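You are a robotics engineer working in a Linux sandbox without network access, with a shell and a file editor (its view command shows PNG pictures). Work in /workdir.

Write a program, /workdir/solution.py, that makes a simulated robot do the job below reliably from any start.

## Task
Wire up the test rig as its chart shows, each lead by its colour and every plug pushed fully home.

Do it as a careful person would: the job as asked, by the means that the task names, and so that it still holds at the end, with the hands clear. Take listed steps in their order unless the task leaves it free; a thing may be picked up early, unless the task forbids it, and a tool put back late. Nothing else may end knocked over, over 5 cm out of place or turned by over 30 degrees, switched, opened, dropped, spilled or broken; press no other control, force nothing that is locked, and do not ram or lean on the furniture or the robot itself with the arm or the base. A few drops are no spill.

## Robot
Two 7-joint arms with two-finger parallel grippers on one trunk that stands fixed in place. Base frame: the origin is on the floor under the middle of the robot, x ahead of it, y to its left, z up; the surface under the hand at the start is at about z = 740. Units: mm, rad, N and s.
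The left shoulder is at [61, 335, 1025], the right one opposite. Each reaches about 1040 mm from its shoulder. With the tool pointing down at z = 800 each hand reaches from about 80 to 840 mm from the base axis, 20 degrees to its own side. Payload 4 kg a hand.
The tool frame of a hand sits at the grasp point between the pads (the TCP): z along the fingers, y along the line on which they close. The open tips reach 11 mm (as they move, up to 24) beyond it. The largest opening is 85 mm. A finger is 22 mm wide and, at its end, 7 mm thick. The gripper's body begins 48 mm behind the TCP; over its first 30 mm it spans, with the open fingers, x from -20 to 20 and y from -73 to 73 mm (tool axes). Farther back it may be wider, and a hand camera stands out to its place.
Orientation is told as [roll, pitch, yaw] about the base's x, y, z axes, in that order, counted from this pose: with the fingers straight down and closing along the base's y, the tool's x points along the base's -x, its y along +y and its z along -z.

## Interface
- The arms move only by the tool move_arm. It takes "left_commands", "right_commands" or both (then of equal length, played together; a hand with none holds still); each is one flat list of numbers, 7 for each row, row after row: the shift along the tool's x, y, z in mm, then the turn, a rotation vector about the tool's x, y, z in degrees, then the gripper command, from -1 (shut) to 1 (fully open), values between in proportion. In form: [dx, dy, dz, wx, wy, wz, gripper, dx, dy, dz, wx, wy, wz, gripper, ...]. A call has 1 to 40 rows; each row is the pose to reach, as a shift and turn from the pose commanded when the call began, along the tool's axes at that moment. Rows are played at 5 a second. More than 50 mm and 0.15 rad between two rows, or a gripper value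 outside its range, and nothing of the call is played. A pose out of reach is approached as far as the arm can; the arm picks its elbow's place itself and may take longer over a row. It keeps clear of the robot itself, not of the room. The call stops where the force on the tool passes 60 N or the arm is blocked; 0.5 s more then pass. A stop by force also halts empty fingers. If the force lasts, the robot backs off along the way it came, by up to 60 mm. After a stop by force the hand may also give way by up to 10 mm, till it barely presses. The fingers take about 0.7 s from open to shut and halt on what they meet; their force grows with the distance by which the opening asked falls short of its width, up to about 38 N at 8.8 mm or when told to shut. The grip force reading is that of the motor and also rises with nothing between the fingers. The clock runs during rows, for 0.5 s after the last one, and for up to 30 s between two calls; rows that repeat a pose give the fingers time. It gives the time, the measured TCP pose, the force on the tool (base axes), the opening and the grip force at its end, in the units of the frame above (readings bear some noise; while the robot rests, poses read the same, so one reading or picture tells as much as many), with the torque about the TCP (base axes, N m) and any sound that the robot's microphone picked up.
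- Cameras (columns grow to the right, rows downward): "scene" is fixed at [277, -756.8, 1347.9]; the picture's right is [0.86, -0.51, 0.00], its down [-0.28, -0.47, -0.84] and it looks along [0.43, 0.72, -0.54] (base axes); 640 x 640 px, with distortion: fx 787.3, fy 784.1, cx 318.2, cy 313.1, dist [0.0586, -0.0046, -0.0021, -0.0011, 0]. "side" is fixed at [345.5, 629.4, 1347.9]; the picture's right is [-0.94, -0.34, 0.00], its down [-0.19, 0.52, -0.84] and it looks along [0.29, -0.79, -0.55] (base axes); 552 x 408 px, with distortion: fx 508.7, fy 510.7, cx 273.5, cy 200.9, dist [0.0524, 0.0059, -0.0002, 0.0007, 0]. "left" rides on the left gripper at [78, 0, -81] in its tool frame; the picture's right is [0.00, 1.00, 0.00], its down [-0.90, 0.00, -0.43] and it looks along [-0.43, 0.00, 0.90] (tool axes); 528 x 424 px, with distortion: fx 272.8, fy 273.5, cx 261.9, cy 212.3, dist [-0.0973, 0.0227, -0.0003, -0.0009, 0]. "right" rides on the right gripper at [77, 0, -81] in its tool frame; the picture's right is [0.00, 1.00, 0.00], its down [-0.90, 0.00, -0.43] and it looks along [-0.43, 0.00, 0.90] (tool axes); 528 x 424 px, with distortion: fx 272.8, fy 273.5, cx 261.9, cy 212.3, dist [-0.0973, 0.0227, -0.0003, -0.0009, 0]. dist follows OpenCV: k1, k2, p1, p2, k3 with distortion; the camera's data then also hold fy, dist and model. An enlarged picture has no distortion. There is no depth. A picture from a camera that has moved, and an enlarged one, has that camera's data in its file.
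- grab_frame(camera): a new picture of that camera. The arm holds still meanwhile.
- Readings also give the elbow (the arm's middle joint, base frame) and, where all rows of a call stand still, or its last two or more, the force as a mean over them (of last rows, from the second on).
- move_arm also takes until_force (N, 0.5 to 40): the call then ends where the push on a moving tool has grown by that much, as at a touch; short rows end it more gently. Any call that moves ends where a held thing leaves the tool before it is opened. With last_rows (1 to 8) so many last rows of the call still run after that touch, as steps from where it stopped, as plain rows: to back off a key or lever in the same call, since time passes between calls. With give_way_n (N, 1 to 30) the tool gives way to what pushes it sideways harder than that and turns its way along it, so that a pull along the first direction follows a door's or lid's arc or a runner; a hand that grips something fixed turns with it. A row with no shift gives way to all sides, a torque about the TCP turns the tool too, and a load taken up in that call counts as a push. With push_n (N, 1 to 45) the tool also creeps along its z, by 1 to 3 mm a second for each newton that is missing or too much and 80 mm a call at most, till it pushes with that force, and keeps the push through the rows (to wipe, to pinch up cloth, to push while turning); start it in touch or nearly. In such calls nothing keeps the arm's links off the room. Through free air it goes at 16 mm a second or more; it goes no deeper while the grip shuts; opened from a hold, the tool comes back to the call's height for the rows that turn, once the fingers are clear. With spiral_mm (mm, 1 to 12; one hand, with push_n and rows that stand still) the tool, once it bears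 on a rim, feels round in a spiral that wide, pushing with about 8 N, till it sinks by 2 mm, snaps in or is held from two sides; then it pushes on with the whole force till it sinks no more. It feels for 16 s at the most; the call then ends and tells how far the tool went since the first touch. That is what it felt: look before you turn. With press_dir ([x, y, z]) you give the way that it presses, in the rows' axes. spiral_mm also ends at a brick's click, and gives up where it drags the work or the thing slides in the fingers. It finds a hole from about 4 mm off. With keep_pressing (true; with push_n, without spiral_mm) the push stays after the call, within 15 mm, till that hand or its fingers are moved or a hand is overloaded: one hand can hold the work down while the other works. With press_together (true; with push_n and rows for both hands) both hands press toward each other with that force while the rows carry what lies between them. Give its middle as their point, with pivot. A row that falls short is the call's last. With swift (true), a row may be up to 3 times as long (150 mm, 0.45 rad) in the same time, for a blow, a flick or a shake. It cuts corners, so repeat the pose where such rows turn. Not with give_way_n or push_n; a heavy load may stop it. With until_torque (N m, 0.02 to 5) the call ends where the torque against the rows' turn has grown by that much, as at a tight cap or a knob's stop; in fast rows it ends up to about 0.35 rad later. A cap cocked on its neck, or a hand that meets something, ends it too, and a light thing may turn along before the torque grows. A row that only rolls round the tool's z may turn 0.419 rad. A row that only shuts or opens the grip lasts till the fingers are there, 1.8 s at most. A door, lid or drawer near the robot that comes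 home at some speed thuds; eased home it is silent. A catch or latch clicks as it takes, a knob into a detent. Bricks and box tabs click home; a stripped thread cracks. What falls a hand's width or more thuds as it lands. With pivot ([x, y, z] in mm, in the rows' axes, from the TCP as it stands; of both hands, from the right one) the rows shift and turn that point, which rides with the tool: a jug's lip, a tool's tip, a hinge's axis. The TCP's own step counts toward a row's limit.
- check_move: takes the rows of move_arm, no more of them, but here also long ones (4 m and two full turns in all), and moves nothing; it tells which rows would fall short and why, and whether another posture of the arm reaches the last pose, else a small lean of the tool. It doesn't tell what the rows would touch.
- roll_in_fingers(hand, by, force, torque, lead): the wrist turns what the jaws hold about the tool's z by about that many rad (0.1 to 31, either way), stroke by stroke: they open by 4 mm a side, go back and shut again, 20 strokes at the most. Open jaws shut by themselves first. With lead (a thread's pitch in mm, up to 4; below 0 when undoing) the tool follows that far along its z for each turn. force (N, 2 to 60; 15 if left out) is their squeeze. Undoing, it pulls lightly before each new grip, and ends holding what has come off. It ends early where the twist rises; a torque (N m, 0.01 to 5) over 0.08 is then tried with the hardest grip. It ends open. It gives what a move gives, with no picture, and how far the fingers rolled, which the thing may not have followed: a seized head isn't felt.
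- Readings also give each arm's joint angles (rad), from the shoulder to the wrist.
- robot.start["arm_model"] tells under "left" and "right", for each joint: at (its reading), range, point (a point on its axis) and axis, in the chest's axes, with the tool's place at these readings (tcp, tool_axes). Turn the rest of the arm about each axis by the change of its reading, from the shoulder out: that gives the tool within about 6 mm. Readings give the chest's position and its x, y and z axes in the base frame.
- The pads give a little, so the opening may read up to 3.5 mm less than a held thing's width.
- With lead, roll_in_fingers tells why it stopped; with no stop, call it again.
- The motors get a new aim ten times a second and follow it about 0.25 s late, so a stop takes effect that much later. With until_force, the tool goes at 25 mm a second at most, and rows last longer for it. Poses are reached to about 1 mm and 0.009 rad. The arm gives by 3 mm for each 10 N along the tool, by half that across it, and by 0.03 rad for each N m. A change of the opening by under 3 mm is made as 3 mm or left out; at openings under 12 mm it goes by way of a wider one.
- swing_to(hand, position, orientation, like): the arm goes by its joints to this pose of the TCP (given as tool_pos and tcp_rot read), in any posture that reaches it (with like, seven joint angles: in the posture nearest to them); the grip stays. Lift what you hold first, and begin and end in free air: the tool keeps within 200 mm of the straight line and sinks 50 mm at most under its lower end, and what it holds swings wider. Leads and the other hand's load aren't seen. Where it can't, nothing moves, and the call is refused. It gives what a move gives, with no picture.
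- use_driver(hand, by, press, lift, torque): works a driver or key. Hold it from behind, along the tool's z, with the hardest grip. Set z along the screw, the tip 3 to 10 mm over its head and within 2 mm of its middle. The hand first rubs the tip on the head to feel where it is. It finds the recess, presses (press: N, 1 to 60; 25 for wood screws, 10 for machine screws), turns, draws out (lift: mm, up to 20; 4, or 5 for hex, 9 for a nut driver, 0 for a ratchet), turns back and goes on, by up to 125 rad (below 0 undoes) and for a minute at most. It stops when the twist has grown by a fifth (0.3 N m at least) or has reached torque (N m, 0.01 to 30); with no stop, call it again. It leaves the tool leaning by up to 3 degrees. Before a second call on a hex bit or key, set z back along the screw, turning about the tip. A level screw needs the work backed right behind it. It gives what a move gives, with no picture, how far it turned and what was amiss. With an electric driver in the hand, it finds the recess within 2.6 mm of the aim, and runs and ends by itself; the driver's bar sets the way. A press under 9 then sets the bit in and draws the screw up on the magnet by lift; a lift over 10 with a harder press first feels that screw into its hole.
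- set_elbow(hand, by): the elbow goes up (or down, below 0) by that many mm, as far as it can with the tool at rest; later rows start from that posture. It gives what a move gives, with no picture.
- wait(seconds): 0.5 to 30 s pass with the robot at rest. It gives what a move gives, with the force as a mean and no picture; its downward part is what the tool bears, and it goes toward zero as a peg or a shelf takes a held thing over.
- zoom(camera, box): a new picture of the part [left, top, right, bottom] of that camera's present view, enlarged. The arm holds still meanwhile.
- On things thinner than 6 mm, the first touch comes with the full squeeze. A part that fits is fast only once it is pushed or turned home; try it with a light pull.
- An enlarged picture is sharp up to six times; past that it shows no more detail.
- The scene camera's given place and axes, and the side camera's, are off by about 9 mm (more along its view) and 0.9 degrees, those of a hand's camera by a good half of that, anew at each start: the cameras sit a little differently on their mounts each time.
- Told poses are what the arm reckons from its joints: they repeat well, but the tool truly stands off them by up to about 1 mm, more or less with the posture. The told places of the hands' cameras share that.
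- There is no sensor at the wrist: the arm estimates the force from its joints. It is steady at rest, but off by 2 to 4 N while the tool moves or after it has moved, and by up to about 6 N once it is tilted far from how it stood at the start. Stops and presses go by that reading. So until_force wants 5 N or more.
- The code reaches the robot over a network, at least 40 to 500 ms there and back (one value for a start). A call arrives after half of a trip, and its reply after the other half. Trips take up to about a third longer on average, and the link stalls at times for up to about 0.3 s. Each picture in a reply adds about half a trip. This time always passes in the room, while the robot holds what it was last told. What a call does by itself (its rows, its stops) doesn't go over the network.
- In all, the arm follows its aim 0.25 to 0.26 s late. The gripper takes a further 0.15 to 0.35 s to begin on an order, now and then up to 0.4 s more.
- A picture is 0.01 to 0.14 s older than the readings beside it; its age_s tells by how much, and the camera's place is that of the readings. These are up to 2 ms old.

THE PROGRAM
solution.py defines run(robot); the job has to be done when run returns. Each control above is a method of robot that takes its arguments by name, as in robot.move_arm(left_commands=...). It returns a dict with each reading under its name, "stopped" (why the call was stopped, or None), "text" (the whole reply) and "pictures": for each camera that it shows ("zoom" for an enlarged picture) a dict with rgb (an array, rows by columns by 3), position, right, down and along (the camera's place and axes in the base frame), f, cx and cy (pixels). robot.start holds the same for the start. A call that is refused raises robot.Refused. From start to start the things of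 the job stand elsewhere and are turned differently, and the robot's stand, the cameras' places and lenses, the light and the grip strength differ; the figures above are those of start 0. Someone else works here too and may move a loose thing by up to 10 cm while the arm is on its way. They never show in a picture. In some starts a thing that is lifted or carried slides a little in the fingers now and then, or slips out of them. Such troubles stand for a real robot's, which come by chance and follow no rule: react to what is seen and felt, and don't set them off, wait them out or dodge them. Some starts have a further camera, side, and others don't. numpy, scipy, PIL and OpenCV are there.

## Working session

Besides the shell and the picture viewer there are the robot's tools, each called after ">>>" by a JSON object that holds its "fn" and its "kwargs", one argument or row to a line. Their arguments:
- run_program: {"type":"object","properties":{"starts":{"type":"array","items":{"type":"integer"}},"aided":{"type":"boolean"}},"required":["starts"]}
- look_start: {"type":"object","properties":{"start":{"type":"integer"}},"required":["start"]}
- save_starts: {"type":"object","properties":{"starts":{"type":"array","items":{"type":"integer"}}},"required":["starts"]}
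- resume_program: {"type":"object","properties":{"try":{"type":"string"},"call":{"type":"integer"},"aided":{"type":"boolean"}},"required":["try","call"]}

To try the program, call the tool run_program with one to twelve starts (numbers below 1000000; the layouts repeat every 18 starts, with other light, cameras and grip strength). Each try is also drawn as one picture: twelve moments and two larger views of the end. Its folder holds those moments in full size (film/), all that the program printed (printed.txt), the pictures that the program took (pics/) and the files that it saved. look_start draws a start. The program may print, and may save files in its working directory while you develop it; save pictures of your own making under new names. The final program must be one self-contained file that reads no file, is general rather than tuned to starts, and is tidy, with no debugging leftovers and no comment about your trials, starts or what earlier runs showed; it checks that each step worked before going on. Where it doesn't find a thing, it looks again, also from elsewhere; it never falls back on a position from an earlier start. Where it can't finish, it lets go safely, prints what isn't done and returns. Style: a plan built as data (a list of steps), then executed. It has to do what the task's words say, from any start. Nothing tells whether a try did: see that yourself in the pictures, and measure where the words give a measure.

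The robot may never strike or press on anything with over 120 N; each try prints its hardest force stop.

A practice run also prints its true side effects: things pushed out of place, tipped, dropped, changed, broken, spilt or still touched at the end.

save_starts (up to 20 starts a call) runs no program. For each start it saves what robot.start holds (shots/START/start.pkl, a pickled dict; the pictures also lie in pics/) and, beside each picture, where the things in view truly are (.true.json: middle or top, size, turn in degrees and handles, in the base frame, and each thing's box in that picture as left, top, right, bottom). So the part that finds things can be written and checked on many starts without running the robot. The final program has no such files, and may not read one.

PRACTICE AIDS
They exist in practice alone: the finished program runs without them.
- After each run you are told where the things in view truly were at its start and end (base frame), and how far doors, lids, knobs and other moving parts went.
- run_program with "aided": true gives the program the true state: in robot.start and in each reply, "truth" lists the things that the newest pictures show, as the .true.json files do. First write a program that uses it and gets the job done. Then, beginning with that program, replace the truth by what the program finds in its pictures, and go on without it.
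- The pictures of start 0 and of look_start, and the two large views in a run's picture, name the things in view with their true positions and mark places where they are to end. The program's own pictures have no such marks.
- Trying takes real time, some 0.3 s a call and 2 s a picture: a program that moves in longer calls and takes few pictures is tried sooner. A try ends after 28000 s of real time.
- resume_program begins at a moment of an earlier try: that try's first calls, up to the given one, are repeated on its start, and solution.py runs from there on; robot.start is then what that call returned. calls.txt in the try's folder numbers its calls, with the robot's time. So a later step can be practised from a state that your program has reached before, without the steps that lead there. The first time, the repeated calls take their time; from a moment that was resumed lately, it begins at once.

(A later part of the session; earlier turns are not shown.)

```bash
cd /workdir && cat src/b_rig.py src/c_chart.py src/d_lead.py src/e_plug.py
```

```text
# --------------------------------------------------------------------------
# Finding the rig
# --------------------------------------------------------------------------

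RING_PITCH = 0.2  # mm for a pixel of a socket's plan view


def find_board(views):
    """A rough pose of the rig from its wooden board, or None."""
    pitch = 2.0
    plane = grid(np.arange(300, 1000, pitch), np.arange(-480, 480, pitch), [TABLE_Z + RIG_HEIGHT + BOARD_Z])[:, :, 0]
    wood = np.max([view.read(view.likeness(WOOD), plane) for view in views], axis=0) > 0.5
    wood = cv2.morphologyEx(wood.astype(np.uint8), cv2.MORPH_OPEN, disc(2))
    count, labels = cv2.connectedComponents(cv2.morphologyEx(wood, cv2.MORPH_CLOSE, disc(5)))
    size = np.array([np.ptp(BOARD_X), np.ptp(BOARD_Y)])
    found = []
    for label in range(1, count):
        points = plane[labels == label][:, :2]
        if len(points) * pitch ** 2 < 0.2 * size.prod():
            continue
        middle, sides, angle = cv2.minAreaRect(points.astype(np.float32))
        if sides[0] > sides[1]:
            sides, angle = sides[::-1], angle + 90
        found.append((np.abs(sides - size).max(), middle, wrap(angle, 180)))
    if not found or min(found)[0] > 45:
        return None
    _, middle, yaw = min(found)
    board = pose(turn("z", yaw), [*middle, TABLE_Z + RIG_HEIGHT])
    return board @ pose(None, [-np.mean(BOARD_X), -np.mean(BOARD_Y), 0])


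def ring_template(slot):
    x, y = np.moveaxis(grid(*[np.arange(-32, 33) * RING_PITCH] * 2), -1, 0)
    outside = np.maximum(np.abs(x) - 2.3, np.abs(y) - 5.0) if slot else np.hypot(x, y) - 3.4
    template = np.exp(-0.5 * (outside / 0.4) ** 2) - 0.25 * (outside < 0)
    return template[10:-10].astype(np.float32) if slot else template[6:-6, 6:-6].astype(np.float32)


def ring_match(view, rig, name, reach):
    """How well a socket's light rim fits, for each shift within reach."""
    template = ring_template(name in SLOTS)
    spans = [(np.arange(n + 2 * round(reach / RING_PITCH)) - (n - 1) / 2) * RING_PITCH - reach for n in template.shape]
    plane = carry(rig, grid(*spans, [0])[:, :, 0] + SOCKETS[name])
    patch = view.read(np.sqrt(view.hsv()[..., 2]), plane)
    return cv2.matchTemplate(patch, template, cv2.TM_CCOEFF_NORMED)


def peak(scores):
    """The place of the greatest score, in fractions of a cell."""
    cell = np.array(np.unravel_index(scores.argmax(), scores.shape))
    weights = np.maximum(scores - 0.9 * scores.max(), 0)
    cells = grid(*[np.arange(n) for n in scores.shape])
    weights = weights * (np.linalg.norm(cells - cell, axis=-1) < 6)
    return (cells * weights[..., None]).sum((0, 1)) / weights.sum() if weights.any() else cell


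def find_rings(view, rig, reach, names=SOCKETS, least=0.55):
    """The pixels of the sockets' middles, by name."""
    names = [name for name in names if view.holds(view.project(carry(rig, SOCKETS[name])), 12)]
    matches = {name: ring_match(view, rig, name, reach) for name in names}
    if not matches:
        return {}
    slack = disc(2.0 / RING_PITCH)
    together = sum(cv2.dilate(np.maximum(match, 0) ** 2, slack) for match in matches.values())
    shift = np.array(np.unravel_index(cv2.blur(together, (9, 9)).argmax(), together.shape))
    near = np.linalg.norm(grid(*[np.arange(n) for n in together.shape]) - shift, axis=-1) < 4.0 / RING_PITCH
    rings = {}
    for name, match in matches.items():
        if (match * near).max() > least:
            offset = peak(match * near) * RING_PITCH - reach
            rings[name] = view.project(carry(rig, np.add(SOCKETS[name], [*offset, 0])))
    return rings


def adjust(views, sightings, rig):
    """Fit the rig's pose and both cameras' seats to the sockets seen.

    Returns the rig, the seats and each sighting's miss in mm.
    """
    def unpack(x):
        seats = {hand: pose(spin(x[6 * k + 3:6 * k + 6] / 100), x[6 * k:6 * k + 3]) for k, hand in enumerate(HANDS)}
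        return rig @ pose(turn("z", x[15]), x[12:15]), seats

    def misses(x):
        moved, seats = unpack(x)
        parts = []
        for view, rings in zip(views, sightings):
            if rings:
                points = carry(moved, [SOCKETS[name] for name in rings])
                parts.append((view.project(points, seats[view.hand]) - list(rings.values())) / view.scale(points[0]))
        return np.vstack(parts)

    spread = np.array([5, 5, 5, 0.8, 0.8, 0.8] * 2 + [50, 50, 5, 20])
    x = np.zeros(16)
    for tolerance in (3.0, 0.3):
        x = least_squares(lambda x: np.r_[misses(x).ravel() / tolerance, x / spread], x, loss="soft_l1").x
    return (*unpack(x), np.linalg.norm(misses(x), axis=1))


def fit_rig(views, rig):
    """The rig's exact pose. Sets the cameras' seats on the way."""
    for reach in (16.0, 6.0, 3.0):
        sightings = [find_rings(view, rig, reach) for view in views]
        for hand in HANDS:
            if sum(len(rings) >= 3 for view, rings in zip(views, sightings) if view.hand == hand) < 2:
                raise Trouble("the %s camera sees too few sockets" % hand)
        rig, seats, misses = adjust(views, sightings, rig)
        for view in views:
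            view.camera.seat = seats[view.hand]
    if np.median(misses) > 0.6 or len(misses) < 4 * len(views):
        raise Trouble("the sockets seen do not fit the rig")
    return rig


# --------------------------------------------------------------------------
# Reading the chart
# --------------------------------------------------------------------------

# Places on the chart's face: to the left from its middle, and up from its foot.
CHART_DOTS = {
    "motor A": (-131, 210), "motor B": (-131, 178), "motor C": (-131, 146),
    "controller A": (-29, 210), "controller B": (-29, 178), "controller C": (-29, 146),
    "controller RX": (34, 153), "receiver CH2": (111, 139), "receiver CH1": (145, 139),
    "servo IN": (162, 224),
}
CHART_KEYS = [(180, 66), (181, 45), (181, 24), (-14, 66), (-14, 45)]
CHART_CORNERS = [(-210, 0), (210, 0), (210, 300), (-210, 300)]
CHART_SLOPE = np.radians(62)


def on_chart(places):
    """Places of the face in the chart's frame, which lies mid-way along its foot."""
    left, up = np.moveaxis(np.array(places, float), -1, 0)
    return np.stack([up * np.cos(CHART_SLOPE), left, up * np.sin(CHART_SLOPE)], -1)


def ink(view):
    """Small coloured marks, without the broad coloured areas."""
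    colourful = np.minimum(view.hsv()[..., 1], 0.6) * ramp(view.hsv()[..., 2], 0.3, 0.1)
    size = view.focal[0] / 400
    return cv2.GaussianBlur(cv2.morphologyEx(colourful, cv2.MORPH_TOPHAT, disc(14 * size)), (0, 0), 2 * size)


def find_chart(views, rig):
    marks = on_chart(list(CHART_DOTS.values()) + CHART_KEYS)
    inks = [ink(view) for view in views]
    middle, yaw = carry(rig, [180, 20, -RIG_HEIGHT]), heading(rig[:3, 0])
    for reach, step, swing, notch in ((240, 5, 30, 2), (10, 1, 3, 0.5)):
        feet = middle + grid(np.arange(-reach / 2, reach / 2 + 1, step), np.arange(-reach, reach + 1, step), [0])
        feet, trials = feet.reshape(-1, 3), []
        for angle in yaw + np.arange(-swing, swing + notch, notch):
            points = feet[:, None] + marks @ turn("z", angle).T
            scores = np.sqrt(sum(view.read(image, points) for view, image in zip(views, inks))).sum(1)
            trials.append((scores.max(), angle, scores.argmax()))
        _, yaw, best = max(trials)
        middle = feet[best]
    return pose(turn("z", yaw), middle)


def read_chart(views, chart):
    """The two sockets of each colour, by the colours of the chart's dots."""
    wiring = {colour: [] for colour in COLOURS}
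    patch = grid(*[np.arange(-4, 5)] * 2).reshape(-1, 2)
    for name, place in CHART_DOTS.items():
        points = carry(chart, on_chart(patch + place))
        votes = {colour: sum(view.read(view.likeness((hue, 1.3 * spread, 0.25)), points).mean() for view in views)
                 for colour, (hue, spread, _) in COLOURS.items()}
        if max(votes.values()) < 0.25:
            raise Trouble("the chart's dot for %s can't be made out" % name)
        wiring[max(votes, key=votes.get)].append(name)
    if any(len(ends) != 2 or (ends[0] in SLOTS) != (ends[1] in SLOTS) for ends in wiring.values()):
        raise Trouble("the chart's colours do not pair up")
    return wiring


# --------------------------------------------------------------------------
# Finding a lead that lies on the table
# --------------------------------------------------------------------------

LEAD_LENGTH = 268.0  # of its coloured part
CORD_Z = TABLE_Z + 2.0


def box(xs, ys, zs):
    return grid(xs, ys, zs).reshape(-1, 3)


HOUSINGS = {
    "motor": box((-58, 52), (-120, -59), (BOARD_Z, 31)),
    "controller": box((-42, 42), (-14, 68), (BOARD_Z, 7)),
    "receiver": box((-66, -22), (104, 169), (BOARD_Z, -15)),
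    "servo": box((22, 54), (110, 182), (BOARD_Z, 22)),
}


def blank(image, view, points):
    """Clear an image where a convex thing stands in the view."""
    if ((points - view.eye) @ view.frame[:3, 2]).min() > 20:
        cv2.fillConvexPoly(image, cv2.convexHull(np.clip(view.project(points), -9999, 9999).astype(np.int32)), 0)


def cord_likeness(view, colour):
    """Likeness to a colour that also takes in cords which blur has made pale."""
    if ("cord", colour) not in view.cache:
        if "against" not in view.cache:
            ground = cv2.medianBlur(view.rgb, 2 * int(view.focal[0] / 22) + 1).astype(np.float32) + 1
            smooth = cv2.GaussianBlur(view.rgb.astype(np.float32), (0, 0), 0.8) + 1
            tint = cv2.cvtColor(ground / view.camera.white, cv2.COLOR_RGB2HSV)
            pale = (tint[..., 1] < 0.25) & (tint[..., 2] > 0.35)
            view.cache["against"] = cv2.split(cv2.cvtColor(smooth / ground, cv2.COLOR_RGB2HSV)), pale
        (h, s, v), pale = view.cache["against"]
        hue, spread, least = COLOURS[colour]
        faint = (np.abs(wrap(h - hue)) < 1.4 * spread) * ramp(s, 0.5 * least, 0.07) * (v > 0.4) * pale
        view.cache["cord", colour] = np.maximum(faint, view.likeness(COLOURS[colour])).astype(np.float32)
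    return view.cache["cord", colour].copy()


def longest_path(mask, strength):
    """The cells along the middle of a thin shape, from end to end."""
    cells = np.argwhere(mask)
    pairs = cKDTree(cells).query_pairs(1.5, output_type="ndarray")
    steps = np.linalg.norm(cells[pairs[:, 0]] - cells[pairs[:, 1]], axis=1)
    toll = 1 / (0.15 + strength[mask][pairs].mean(1)) ** 2
    plain, weighted = (coo_matrix((costs, pairs.T), (len(cells),) * 2).tocsr() for costs in (steps, steps * toll))
    first = dijkstra(plain, False, 0).argmax()
    path = [dijkstra(plain, False, first).argmax()]
    before = dijkstra(weighted, False, first, return_predecessors=True)[1]
    while path[-1] != first:
        path.append(before[path[-1]])
    return cells[path]


def evenly(line):
    """A line with a point at every millimetre."""
    run = np.r_[0, np.cumsum(np.linalg.norm(np.diff(line, axis=0), axis=1))]
    return np.stack([np.interp(np.arange(0, run[-1] + 1e-6), run, column) for column in line.T], 1)


def cord_shift(view, colour, points):
    """The small shift that lays points of a cord onto it in a new view, or None if there is none."""
    image = cv2.GaussianBlur(cord_likeness(view, colour), (0, 0), 1.2 * view.scale(points[0]))
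    points = points[view.holds(view.project(points), 20)]
    shifts = box(np.arange(-8, 8.1, 0.5), np.arange(-8, 8.1, 0.5), [0])
    scores = view.read(image, shifts[:, None] + points).sum(1) / max(len(points), 30)
    best = (scores - 0.004 * np.linalg.norm(shifts, axis=1)).argmax()
    return shifts[best] if scores[best] > 0.45 else None


class TableMap:
    """The leads' colours as seen from above, a cell for each millimetre."""

    def __init__(self, views, rig, chart, middle, reach, height=CORD_Z):
        self.views, self.rig, self.chart = views, rig, chart
        spans = [np.arange(-half, half) + centre for centre, half in zip(middle, reach)]
        self.plane = grid(*spans, [height])[:, :, 0]
        self.pixels = [view.project(self.plane) for view in views]

    def colour(self, colour):
        layers = []
        for view, pixels in zip(self.views, self.pixels):
            image = cord_likeness(view, colour)
            blank(image, view, carry(self.chart, on_chart(CHART_CORNERS)))
            if colour in ("blue", "purple"):
                blank(image, view, carry(self.rig, HOUSINGS["receiver"]))
            if colour == "blue":
                blank(image, view, carry(self.rig, HOUSINGS["motor"]))
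            layers.append(sample(image, pixels))
        return np.max(layers, axis=0)

    def hints(self, colour):
        """Places where plugs and cord of this colour gather, the likeliest first."""
        strength = self.colour(colour)
        strength = np.maximum(strength - cv2.dilate(cv2.morphologyEx(strength, cv2.MORPH_OPEN, disc(9)), disc(5)), 0)
        strength = cv2.morphologyEx(strength, cv2.MORPH_OPEN, disc(1)) ** 2
        mass, places = cv2.blur(strength, (120, 120)) * 120 ** 2, []
        while mass.max() > 60 and len(places) < 3:
            cell = np.unravel_index(mass.argmax(), mass.shape)
            near = np.linalg.norm(self.plane - self.plane[cell], axis=-1)
            weights = strength * (near < 90)
            places.append((self.plane * weights[..., None]).sum((0, 1)) / weights.sum())
            mass[near < 150] = 0
        return places

    def trace(self, colour):
        """The line of the thin shape of this colour that is most like a lead, or None."""
        strength = self.colour(colour)
        seen = (strength > 0.5).astype(np.uint8)
        count, labels, stats, _ = cv2.connectedComponentsWithStats(seen)
        seen = seen * (stats[labels, cv2.CC_STAT_AREA] >= 14).astype(np.uint8)
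        count, labels, stats, _ = cv2.connectedComponentsWithStats(cv2.dilate(seen, disc(6)))
        strength, lines = cv2.GaussianBlur(strength, (0, 0), 2.0), []
        for label in 1 + np.argsort(-stats[1:, cv2.CC_STAT_AREA])[:6]:
            shape = labels == label
            line = evenly(gaussian_filter1d(self.plane[tuple(longest_path(shape, strength).T)], 3, 0, mode="nearest"))
            if len(line) > 50 and 1.0 < seen[shape].sum() / len(line) < 11.0:
                lines.append(line[6:-6])
        return min(lines, key=lambda line: abs(len(line) - LEAD_LENGTH), default=None)

    def others(self, colour):
        """Points of the other leads."""
        seen = np.max([self.colour(other) for other in COLOURS if other != colour], axis=0) > 0.5
        return self.plane[cv2.morphologyEx(seen.astype(np.uint8), cv2.MORPH_OPEN, np.ones((2, 2))) > 0][::3]


# --------------------------------------------------------------------------
# Finding and measuring a plug
# --------------------------------------------------------------------------

def solid(halves, corner, low, high, chamfer):
    """Corner points of a bar with a rounded outline and chamfered ends."""
    angles = np.radians(np.arange(5, 360, 10))
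    ring = np.c_[np.cos(angles), np.sin(angles)]
    core = np.sign(ring) * np.subtract(halves, corner)
    levels = ((chamfer, low), (0, low + chamfer), (0, high - chamfer), (chamfer, high))
    return np.vstack([np.c_[core + ring * (corner - cut), np.full(len(ring), z)] for cut, z in levels])


class Kind:
    """A kind of plug. Its frame lies in the body's front, z toward the cord, y across the width."""

    def __init__(self, flat, halves, corner, length, nose_halves, nose, cord):
        self.flat, self.width, self.length, self.nose, self.cord = flat, 2 * halves[1], length, nose, cord
        self.tip = np.array([0.0, 0.0, -nose])
        self.body = solid(halves, corner, 0.0, length, 0.5)
        self.pin = solid(nose_halves, min(nose_halves), -nose, 0.5, 0.3)


ROUND = Kind(False, (5.15, 5.15), 5.15, 23.5, (2.4, 2.4), 13.0, 2.5)
FLAT = Kind(True, (3.5, 5.5), 0.8, 19.8, (1.5, 4.0), 8.5, 1.5)


def upright(yaw, axis=UP):
    """A plug's rotation: z along an axis, x as near to a heading as that allows."""
    y = unit(np.cross(axis, turn("z", yaw)[:, 0]))
    return np.stack([np.cross(y, unit(axis)), y, unit(axis)], 1)


def hidden(view, points, margin=0.8):
    """Which points a finger of either hand hides."""
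    result = np.zeros(points.shape[:-1], bool)
    for hand, tool in view.tools.items():
        gap, back = view.widths[hand] / 2, inverse(tool)
        eye = carry(back, view.eye)
        rays = carry(back, points) - eye + 1e-9
        for low, high in (((-11, gap, -48), (11, gap + 7.5, 24)), ((-8, gap + 7, -48), (8, gap + 16, 13))):
            for side in ([1, 1, 1], [1, -1, 1]):
                first = (np.subtract(low, margin) * side - eye) / rays
                second = (np.add(high, margin) * side - eye) / rays
                enter, leave = np.minimum(first, second).max(-1), np.maximum(first, second).min(-1)
                result |= (enter < leave) & (enter < 1) & (leave > 0)
    return result


def plug_scores(view, colour, kind, places, axis):
    """From 0 to 1, how much a view looks like a plug's body at each place."""
    middle = places.mean(0)
    sight = unit(middle - view.eye)
    across, half = unit(np.cross(axis, sight)), kind.width / 2
    bulge = 0.7 * half * min(abs(sight @ axis) / np.linalg.norm(np.cross(axis, sight)), 2.0)
    image = cv2.GaussianBlur(view.likeness(COLOURS[colour]), (0, 0), 0.9 * view.scale(middle))

    def mean(sides, heights):
        spots = grid(sides, heights).reshape(-1, 2) @ np.array([across, axis])
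        return view.read(image, places[:, None] + spots).mean(1)

    along = np.linspace(2.0 - bulge, kind.length - 2.0 + bulge, 4)
    inside = mean([-0.7 * half], along) * mean([0.7 * half], along)
    beside = mean([-half - 1.8, half + 1.8], along)
    ends = mean([-0.75 * half, 0.75 * half], [-2 - bulge, kind.length + 2.5 + bulge])
    return inside * (1 - 0.6 * beside) * (1 - 0.8 * ends)


def search_plugs(view, colour, kind, guess, reach):
    """Rough poses of the plugs that stand about as guessed, within reach of it across the line of sight."""
    sight = unit(guess[:3, 3] - view.eye)
    across = unit(np.cross(guess[:3, 2], sight))
    span = np.arange(-reach, reach + 1, 1.5)
    ahead = guess[:3, 3] - view.eye + grid(span, span).reshape(-1, 2) @ np.array([across, np.cross(sight, across)])
    ahead = ahead[view.holds(view.project(view.eye + ahead))]
    trials = [(view.eye + ahead * factor, spin(np.radians(angle) * sight) @ guess[:3, 2])
              for factor in (0.82, 1.0, 1.2) for angle in (0, -14, 14)]
    scores = np.array([plug_scores(view, colour, kind, places, axis) for places, axis in trials])
    found = []
    while scores.max() > 0.3 and len(found) < 3:
        trial, best = np.unravel_index(scores.argmax(), scores.shape)
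        places, axis = trials[trial]
        found.append(pose(upright(heading(guess[:3, 0]), axis), places[best]))
        gaps = ahead - ahead[best]
        scores[:, (np.abs(gaps @ across) < 9) & (np.linalg.norm(gaps, axis=1) < 20)] = 0
    return found


def outline(view, plug, shape, count):
    """Points of a solid's outline in the plug's frame, their pixels and outward normals."""
    corners = view.project(carry(plug, shape))
    order = cv2.convexHull(corners.astype(np.float32), returnPoints=False)[:, 0]
    order = np.r_[order, order[0]]
    run = np.r_[0, np.cumsum(np.linalg.norm(np.diff(corners[order], axis=0), axis=1))]
    stops = np.linspace(0, run[-1], count, endpoint=False)
    points = np.stack([np.interp(stops, run, column) for column in shape[order].T], 1)
    pixels = view.project(carry(plug, points))
    normals = unit((np.roll(pixels, -1, 0) - np.roll(pixels, 1, 0))[:, ::-1] * [1, -1] + 1e-9)
    return points, pixels, normals * np.sign(((pixels - pixels.mean(0)) * normals).sum())


def edges_near(view, likeness, pixels, normals, scale, reach):
    """The pixels where a colour ends, sought along the normals, and their worth from 0 to 1."""
    steps = np.linspace(-reach, reach, 41)

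    def profile(image, shift):
        return sample(image, pixels[:, None] + normals[:, None] * ((steps + shift) * scale)[:, None])

    near, far = max(reach / 20, 1.0 / scale), max(0.5, 2.5 / scale, reach / 4)
    change = np.linalg.norm(profile(view.tone(), near) - profile(view.tone(), -near), axis=-1)
    worth = profile(likeness, -far) * (1 - 0.7 * profile(likeness, far))
    best = (np.sqrt(change) * worth * np.exp(-0.5 * (steps / reach) ** 2)).argmax(1)
    weights = (change ** 2 + 1e-9) * (np.abs(steps - steps[best, None]) <= 1.5 * near)
    offsets = scale * (weights * steps).sum(1) / weights.sum(1)
    return pixels + normals * offsets[:, None], (worth * ramp(change, 0.03, 0.02))[np.arange(len(best)), best]


def plug_edges(view, colour, kind, plug, reach):
    """For the points of a plug's outline that are in sight: the edges found, their normals and worth."""
    scale = view.scale(plug[:3, 3])
    body, pin = outline(view, plug, kind.body, 90), outline(view, plug, kind.pin, 40)
    root = view.project(carry(plug, box([0], [0], kind.length + np.arange(0, 10))))
    off_cord = np.linalg.norm(body[1][:, None] - root, axis=-1).min(1) > (kind.cord + 1.0) * scale
    off_body = ((pin[1][:, None] - body[1]) * body[2]).sum(-1).max(1) > 1.5 * scale
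    metal = 1 - ramp(view.hsv()[..., 2], 0.4, 0.1) if kind.flat else view.likeness(BRASS)
    parts = []
    for (points, pixels, normals), likeness, free in ((body, view.likeness(COLOURS[colour]), off_cord),
                                                      (pin, metal, off_body & (reach <= 2))):
        edges, worth = edges_near(view, likeness, pixels, normals, scale, reach)
        keep = free & view.holds(pixels, 3) & ~hidden(view, carry(plug, points))
        parts.append((points[keep], edges[keep], normals[keep], worth[keep]))
    return [np.concatenate(column) for column in zip(*parts)]


def fit_plug(views, colour, kind, plug, prior=None):
    """Fit a plug's pose to its outline. Returns it, and for each view how well each point in sight agrees.

    A prior gives further misses for a pose, in units of their spread.
    """
    for reach in (4.0, 4.0, 3.0, 2.0, 1.2, 0.8):
        found = [plug_edges(view, colour, kind, plug, reach) for view in views]

        def moved(x):
            return plug @ pose(spin(x[3:] / 20), x[:3])

        def misses(trial):
            return [((view.project(carry(trial, points)) - edges) * normals).sum(1) / view.scale(plug[:3, 3])
                    for view, (points, edges, normals, _) in zip(views, found)]

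        def costs(x):
            trial = moved(x)
            off = np.concatenate(misses(trial))
            off = np.concatenate([part[3] for part in found]) * off / (1 + (off / (0.2 * reach)) ** 2) ** 0.3
            return np.r_[off / 0.25, x / 12, prior(trial) if prior else []]

        plug = moved(least_squares(costs, np.zeros(6), method="lm", max_nfev=50).x)
    return plug, [ramp(part[3], 0.2, 0.1) * np.exp(-(miss / 0.3) ** 2) for miss, part in zip(misses(plug), found)]


def near_to(expected, shifts, degrees):
    """A prior: the spreads of a plug's shifts and turns from an expected pose, in that pose's axes."""
    back = inverse(expected)

    def prior(plug):
        gap = back @ plug
        return np.r_[gap[:3, 3] / shifts, np.degrees(spin_of(gap[:3, :3])) / degrees]
    return prior


def find_plugs(view, colour, kind, guess, reach):
    """The poses of the plugs that one view shows near a guess; their size tells how far off they are."""
    fits = []
    for rough in search_plugs(view, colour, kind, guess, reach):
        prior = near_to(rough, 40.0, (15.0, 10.0, 20.0))
        for twist in (-20, 20) if kind.flat else (0,):
            fits.append(fit_plug([view], colour, kind, rough @ pose(turn("z", twist)), prior))
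    plugs = []
    for plug, (agree,) in sorted(fits, key=lambda fit: -fit[1][0].sum()):
        sight = unit(plug[:3, 3] - view.eye)
        if agree.sum() > 55 and all(np.linalg.norm(np.cross(sight, other[:3, 3] - view.eye)) > 7 for other in plugs):
            plugs.append(plug)
    return plugs
```

```bash
cd /workdir && cat dev/kin.py dev/load.py dev/build.sh dev/mp.py; cat runs/012_start0/printed.txt | cut -c1-260 | head -90
```

```text
from load import *
M=pickle.load(open('/workdir/shots/0/start.pkl','rb'))['arm_model']
CH=np.array([0,0,1025.])
def fk(h,q):
    m=M[h]; T=np.eye(4); pts=[]
    for i in range(7):
        p,a=np.array(m['point'][i])+CH,np.array(m['axis'][i]); pts.append(carry(T,p))
        R=spin(unit(a)*(q[i]-m['at'][i])); T=T@pose(R,p-R@p)
    return T@pose(np.array(m['tool_axes']).T,np.array(m['tcp'])+CH),pts[3]
def swivel(h,tool,e):
    s=SHOULDER*[1,SIDE[h],1]; a=unit(carry(tool,WRIST)-s); u=unit(UP-a*a[2]); o=np.cross(a,u)*-SIDE[h]
    return np.degrees(np.arctan2((e-s)@o,(e-s)@u))
def ik(h,tool,sw,q0):
    def f(q):
        T,e=fk(h,q); return np.r_[T[:3,3]-tool[:3,3],300*spin_of(T[:3,:3].T@tool[:3,:3]),3*wrap(swivel(h,tool,e)-sw)]
    r=least_squares(f,q0); return r.x,r.cost
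def hold(p,yaw,lean=50,h=8,axis=UP): return pose(upright(yaw,axis),p)@tool_at(aim(0,lean),[-1,0,h])
def table(tag,h,tool):
    out=[]
    for sw in (0,20,40,60,80,100,120):
        q=np.array(POSTURE); T0=pose(aim(0,5),[520,SIDE[h]*190,1040])
        q,c=ik(h,T0,sw,q)
        for s in (.33,.66,1): q,c=ik(h,between(T0,tool,s),sw,q)
        R=np.array(M[h]['range']); m=np.minimum(q-R[:,0],R[:,1]-q)
        out.append('%d:%5.2f(j%d) q6=%4.1f'%(sw,m.min(),m.argmin()+1,q[5]) if c<1 else '%d: ----'%sw)
    print('%-26s'%tag,' | '.join(out))
if __name__=='__main__':
    for h,q in (('right',[-0.9,1.7,-2.1,1.9,1.6,1.3,3.05]),('right',M['right']['at']),('left',M['left']['at']),('left',[.9,.9,.5,1.6,.3,-.2,2.4]),('left',[.2,1.1,-1.1,1.7,2.2,.9,1.5])):
        T,e=fk(h,q); print(h,T[:3,3],e,swivel(h,T,e),heading(-T[:3,0]),np.degrees(np.arccos(-T[2,2])))
    for rx,ry in ((615,-145),(715,5)):
        rig=pose(None,[rx,ry,789]); S=lambda n:carry(rig,SOCKETS[n]); print(rx,ry)
        table('R motor A','right',hold(S('motor A'),45)); table('R motor C','right',hold(S('motor C'),45))
        table('R RX','right',hold(S('controller RX'),0)); table('R CH1','right',hold(S('receiver CH1'),0))
        table('L ctl A','left',hold(S('controller A'),-25)); table('L CH2','left',hold(S('receiver CH2'),0)); table('L servo','left',hold(S('servo IN'),0))
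        table('L wait CH1','left',hold(S('receiver CH1')+[-40,135,60],-45))
        for n in ('controller A','controller C','receiver CH2','servo IN'):
            for yaw,lean,ang in ((55,48,20),(45,48,20)): table('watch %s %d'%(n,yaw),'right',tool_seeing(aim(yaw,lean),S(n),330,ang))
import sys,pickle,glob,os; sys.path.insert(0,'/workdir/src')
import numpy as np
np.set_printoptions(precision=2,suppress=True,linewidth=200)
for f in sorted(glob.glob('/workdir/src/[a-x]_*.py')): exec(compile(open(f).read(),f,'exec'))
def load(f,cams=None):
    d=pickle.load(open(f,'rb'))
    c=Camera(); c.white=d['white']; c.seat=d['seat']
    if cams is not None: c=cams.setdefault(d['hand'],c)
    v=View(d['pic'],d['hand'],c,d['tools'],d['widths']); v.extra=d.get('extra'); return v
#!/bin/sh
cd /workdir/src; cat [a-x]_*.py "$@" > ../solution.py
import sys,pickle,cv2,numpy as np,os
cols=int(sys.argv[1]); sz=int(sys.argv[2]); ims=[]
for f in sys.argv[3:]:
    im=pickle.load(open(f,'rb'))['pic']['rgb'][:,:,::-1] if f.endswith('pkl') else cv2.imread(f)
    im=cv2.resize(im,(sz,int(sz*424/528)),interpolation=cv2.INTER_AREA); im=(255*(im/255.)**.8).astype(np.uint8)
    cv2.putText(im,os.path.basename(f)[:-4],(4,14),0,0.45,(0,255,0),1); ims.append(im)
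while len(ims)%cols: ims.append(ims[0]*0)
cv2.imwrite('/workdir/tmp/m.png',np.vstack([np.hstack(ims[i:i+cols]) for i in range(0,len(ims),cols)]))
[0 s c0 p0] survey_rig  [] w 85.1 85.1
    rig [664.7 -95.3 789.2] -0.04274450519258571
[13 s c15 p10] read_wiring  [] w 85.1 85.1
blue: motor A to controller A
yellow: motor B to controller B
orange: motor C to controller C
purple: controller RX to receiver CH2
green: receiver CH1 to servo IN
[15 s c18 p12] pick_up blue [] w 85.1 85.1
    line 294 grips [(0, -30), (5, -30), (5, -43)]
    cord shift [ 0. -1.  0.] at [ 789.6 -387.7  742. ]
      ! c24 ["stopped in row 10 (right hand): the force on the tool changed by as much as was asked; the commanded pose now lies on the row's line, as far along as the tool got"]
    grip right 0 -> 3.2 corner [ 780.6 -401.6  740.5]
[32 s c27 p14] take_first blue [] w 26.4 3.2
    p15 plugs [(array([2.6, 5.1, 2.9]), 'tilt', array([-1.3,  1.7, 57. ]), 'yaw -8', 'err', array([ 1. , -0.4,  0.4])), (array([  3.1, -33.4,   5.6]), 'tilt', array([-1.9,  1.1, 57. ]), 'yaw -2', 'err', array([ 1.5, -0.7,  1.1]))] true 
    p16 plugs [(array([-1.7, -0. ,  0.9]), 'tilt', array([-3. ,  1.3, 56.9]), 'yaw -1', 'err', array([-0.8, -0.3,  1.3]))] true 
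    grip left 0 -> 10.4 corner [ 564.8    3.8 1001.9]
    grip right 26.0 -> 26.4 corner [ 550.6  -11.4 1122.4]
[44 s c36 p16] take_second blue [] w 10.4 26.4
    p17 plugs [(array([ 0.3, -7.1,  2.6]), 'tilt', array([-14.3,   2.7,  55.1]), 'yaw 1', 'err', array([-2.8,  0.1,  1. ]))] true 
    p18 plugs [(array([ 0.3, -0.4, -0.4]), 'tilt', array([-12.9,   3.6,  55.4]), 'yaw 4', 'err', array([-2.3, -0.2,  0.6]))] true 
    grip right 0 -> 9.9 corner [534.6 -37.3 942.3]
[55 s c43 p18] measure_plugs blue [] w 10.4 9.9
    held left corner [-0.9  0.1  9.2] lean 51.4 agree ['49/65', '60/73'] err [-0.3 -0.1  1. ]
    held right corner [-1.   1.   8.8] lean 44.0 agree ['57/72', '56/82'] err [ 0.5 -0.6  1.1]
[56 s c48 p22] plug_in blue ['right'] w 10.4 9.9
    rings 1
    held right corner [-0.9  0.5  8.6] lean 44.3 agree ['56/63', '54/61'] err [-0.4 -1.1  0.6]
        tip [-0.6  1.2  0.8] rot [0.2 0.  0.2] F [ 1.8  1.3 -3.8] cmd [ 0.6 -1.   0.7] 9.9
        tip [-0.1 -0.7  2. ] rot [0.2 0.  0.2] F [ 2.1  1.5 -2.8] cmd [-0.8  1.3 -1. ] 9.9
        tip [0.3 0.2 0.8] rot [ 0.2 -0.  -0.3] F [ 2.7  2.1 -1.5] cmd [-0.6 -0.7  0.9] 9.9
        tip [ 0.3 -0.1  1.9] rot [-0.5 -0.2  0.2] F [ 3.4  2.2 -3.1] cmd [-0.4  0.  -0.7] 9.9
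        tip [ 0.5 -0.   0.1] rot [-0.5 -0.2  0.2] F [ 3.   2.7 -2.8] cmd [-1.  -0.2  1.8] 9.9
        tip [ 0.3 -0.1 -2.1] rot [-0.4 -0.2  0.2] F [ 2.9  2.5 -2.6] cmd [-0.7  0.   1.6] 9.9
        tip [ 0.3 -0.2 -3.3] rot [-0.5 -0.3  0.1] F [ 2.6  2.1 -0.5] cmd [-0.8 -0.   0.4] 9.9
        tip [ 0.3 -0.3 -4.3] rot [-0.4 -0.3  0.1] F [2.2 1.8 1.7] cmd [-0.7  0.2 -1. ] 9.9
        tip [ 0.  -0.1 -7.3] rot [-0.5  0.2  0.2] F [1.3 1.9 2.7] cmd [-0.8  0.  -0.5] 9.9
        tip [ 0.2 -0.1 -7.7] rot [-0.3 -0.1  0.2] F [0.2 0.8 4.9] cmd [-0.6  0.4 -2.4] 9.9
        tip [ 0.3 -0.5 -8.2] rot [-0.5 -0.3  0.2] F [-0.4  1.2  8.2] cmd [-0.6  0.7 -4.3] 9.9
        tip [ 0.5 -0.2 -8.9] rot [-0.6 -0.2  0.2] F [-1.9 -0.5 11. ] cmd [-0.7  0.3 -6. ] 9.9
        tip [ 0.6 -0.1 -9.3] rot [-0.5 -0.5  0.3] F [-2.1  0.2 12.3] cmd [-0.5  0.6 -8. ] 9.9
      ! c67 ['heard: snap']
        tip [  0.7  -0.2 -13.3] rot [-0.4 -0.4  0.2] F [-1.3  0.9 10.9] cmd [-0.8  0.8 -6.4] 9.9
        tip [  0.6  -0.2 -13.3] rot [-0.2 -0.1  0.2] F [ 2.6  1.8 -1.9] cmd [-1.1  1.  -8.7] 9.9
    grip right 16.8 -> 16.8 corner [ 692.4 -185.   827.2]
[78 s c70 p24] plug_in blue ['left'] w 10.4 16.8
      ! c71 ['right hand out of reach, approached as far as the arm can: row 6 (row 6: joint 7 at its end (1 is at the shoulder); short by 10.0 mm and 0.052 rad)']
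    MOVE the right hand fell short of its aim bring_over 1266 [('left', array([-2.1, -0.3,  0.1]), 517, array([ 0.9,  0.9,  0.5,  1.6,  0.3, -0.2,  2.4])), ('right', array([-11.3,   2. ,   0.2]), 415, array([-0.9,  1.7, -2.1,  1.9,  1.6,  1.3,  3.1]))]
setback: the right hand fell short of its aim
[82 s c72 p24] take_stock blue [] w 10.4 16.8
[83 s c73 p24] plug_in blue ['left'] w 10.4 16.8
      ! c74 ['right hand out of reach, approached as far as the arm can: row 1 (row 1: joint 7 at its end (1 is at the shoulder); short by 12.0 mm and 0.0 rad)']
    MOVE the left hand fell short of its aim bring_over 1266 [('left', array([ -1.9,  -0.2, -24.8]), 517, array([ 0.9,  0.8,  0.4,  1.6,  0.4, -0.1,  2.4])), ('right', array([-4. , 10.1, -4.3]), 415, array([-0.9,  1.8, -2.2,  1.9,  1.6,  1.4,  3.1]))]
setback: the left hand fell short of its aim
[85 s c75 p24] take_stock blue [] w 10.4 16.8
[86 s c76 p24] plug_in blue ['left'] w 10.4 16.8
      ! c77 ['right hand out of reach, approached as far as the arm can: row 1 (row 1: joint 7 at its end (1 is at the shoulder); short by 12.0 mm and 0.0 rad)']
    MOVE the left hand fell short of its aim bring_over 1266 [('left', array([ -2.2,   0.3, -49.8]), 517, array([ 0.9,  0.8,  0.4,  1.6,  0.4, -0.1,  2.4])), ('right', array([ 3.2, 19. , -8.6]), 415, array([-0.9,  1.8, -2.2,  2. ,  1.6,  1.4,  3.1]))]
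setback: the left hand fell short of its aim
[88 s c78 p24] take_stock blue [] w 10.4 16.8
[89 s c79 p24] plug_in blue ['left'] w 10.4 16.8
      ! c80 ['right hand out of reach, approached as far as the arm can: row 1 (row 1: joint 7 at its end (1 is at the shoulder); short by 10.0 mm and 0.0 rad)']
    MOVE the left hand fell short of its aim bring_over 1266 [('left', array([ -2.3,   0.3, -75.1]), 517, array([0.9, 0.7, 0.3, 1.6, 0.4, 0. , 2.4])), ('right', array([ 10.9,  28.8, -13.3]), 415, array([-0.9,  1.8, -2.2,  2. ,  1.6,  1.5,  3.1]))]
setback: the left hand fell short of its aim
[91 s c81 p24] take_stock blue [] w 10.4 16.8
[92 s c82 p24] plug_in blue ['left'] w 10.4 16.8
      ! c83 ['right hand out of reach, approached as far as the arm can: row 1 (row 1: joint 7 at its end (1 is at the shoulder); short by 6.0 mm and 0.0 rad)']
    MOVE the left hand fell short of its aim bring_over 1266 [('left', array([  -2.4,    0.6, -100.1]), 517, array([0.8, 0.7, 0.3, 1.5, 0.4, 0.1, 2.4])), ('right', array([ 21.7,  41.8, -19.6]), 415, array([-0.8,  1.9, -2.4,  2. ,  1.6,  1.6,  3.1]))]
setback: the left hand fell short of its aim
```

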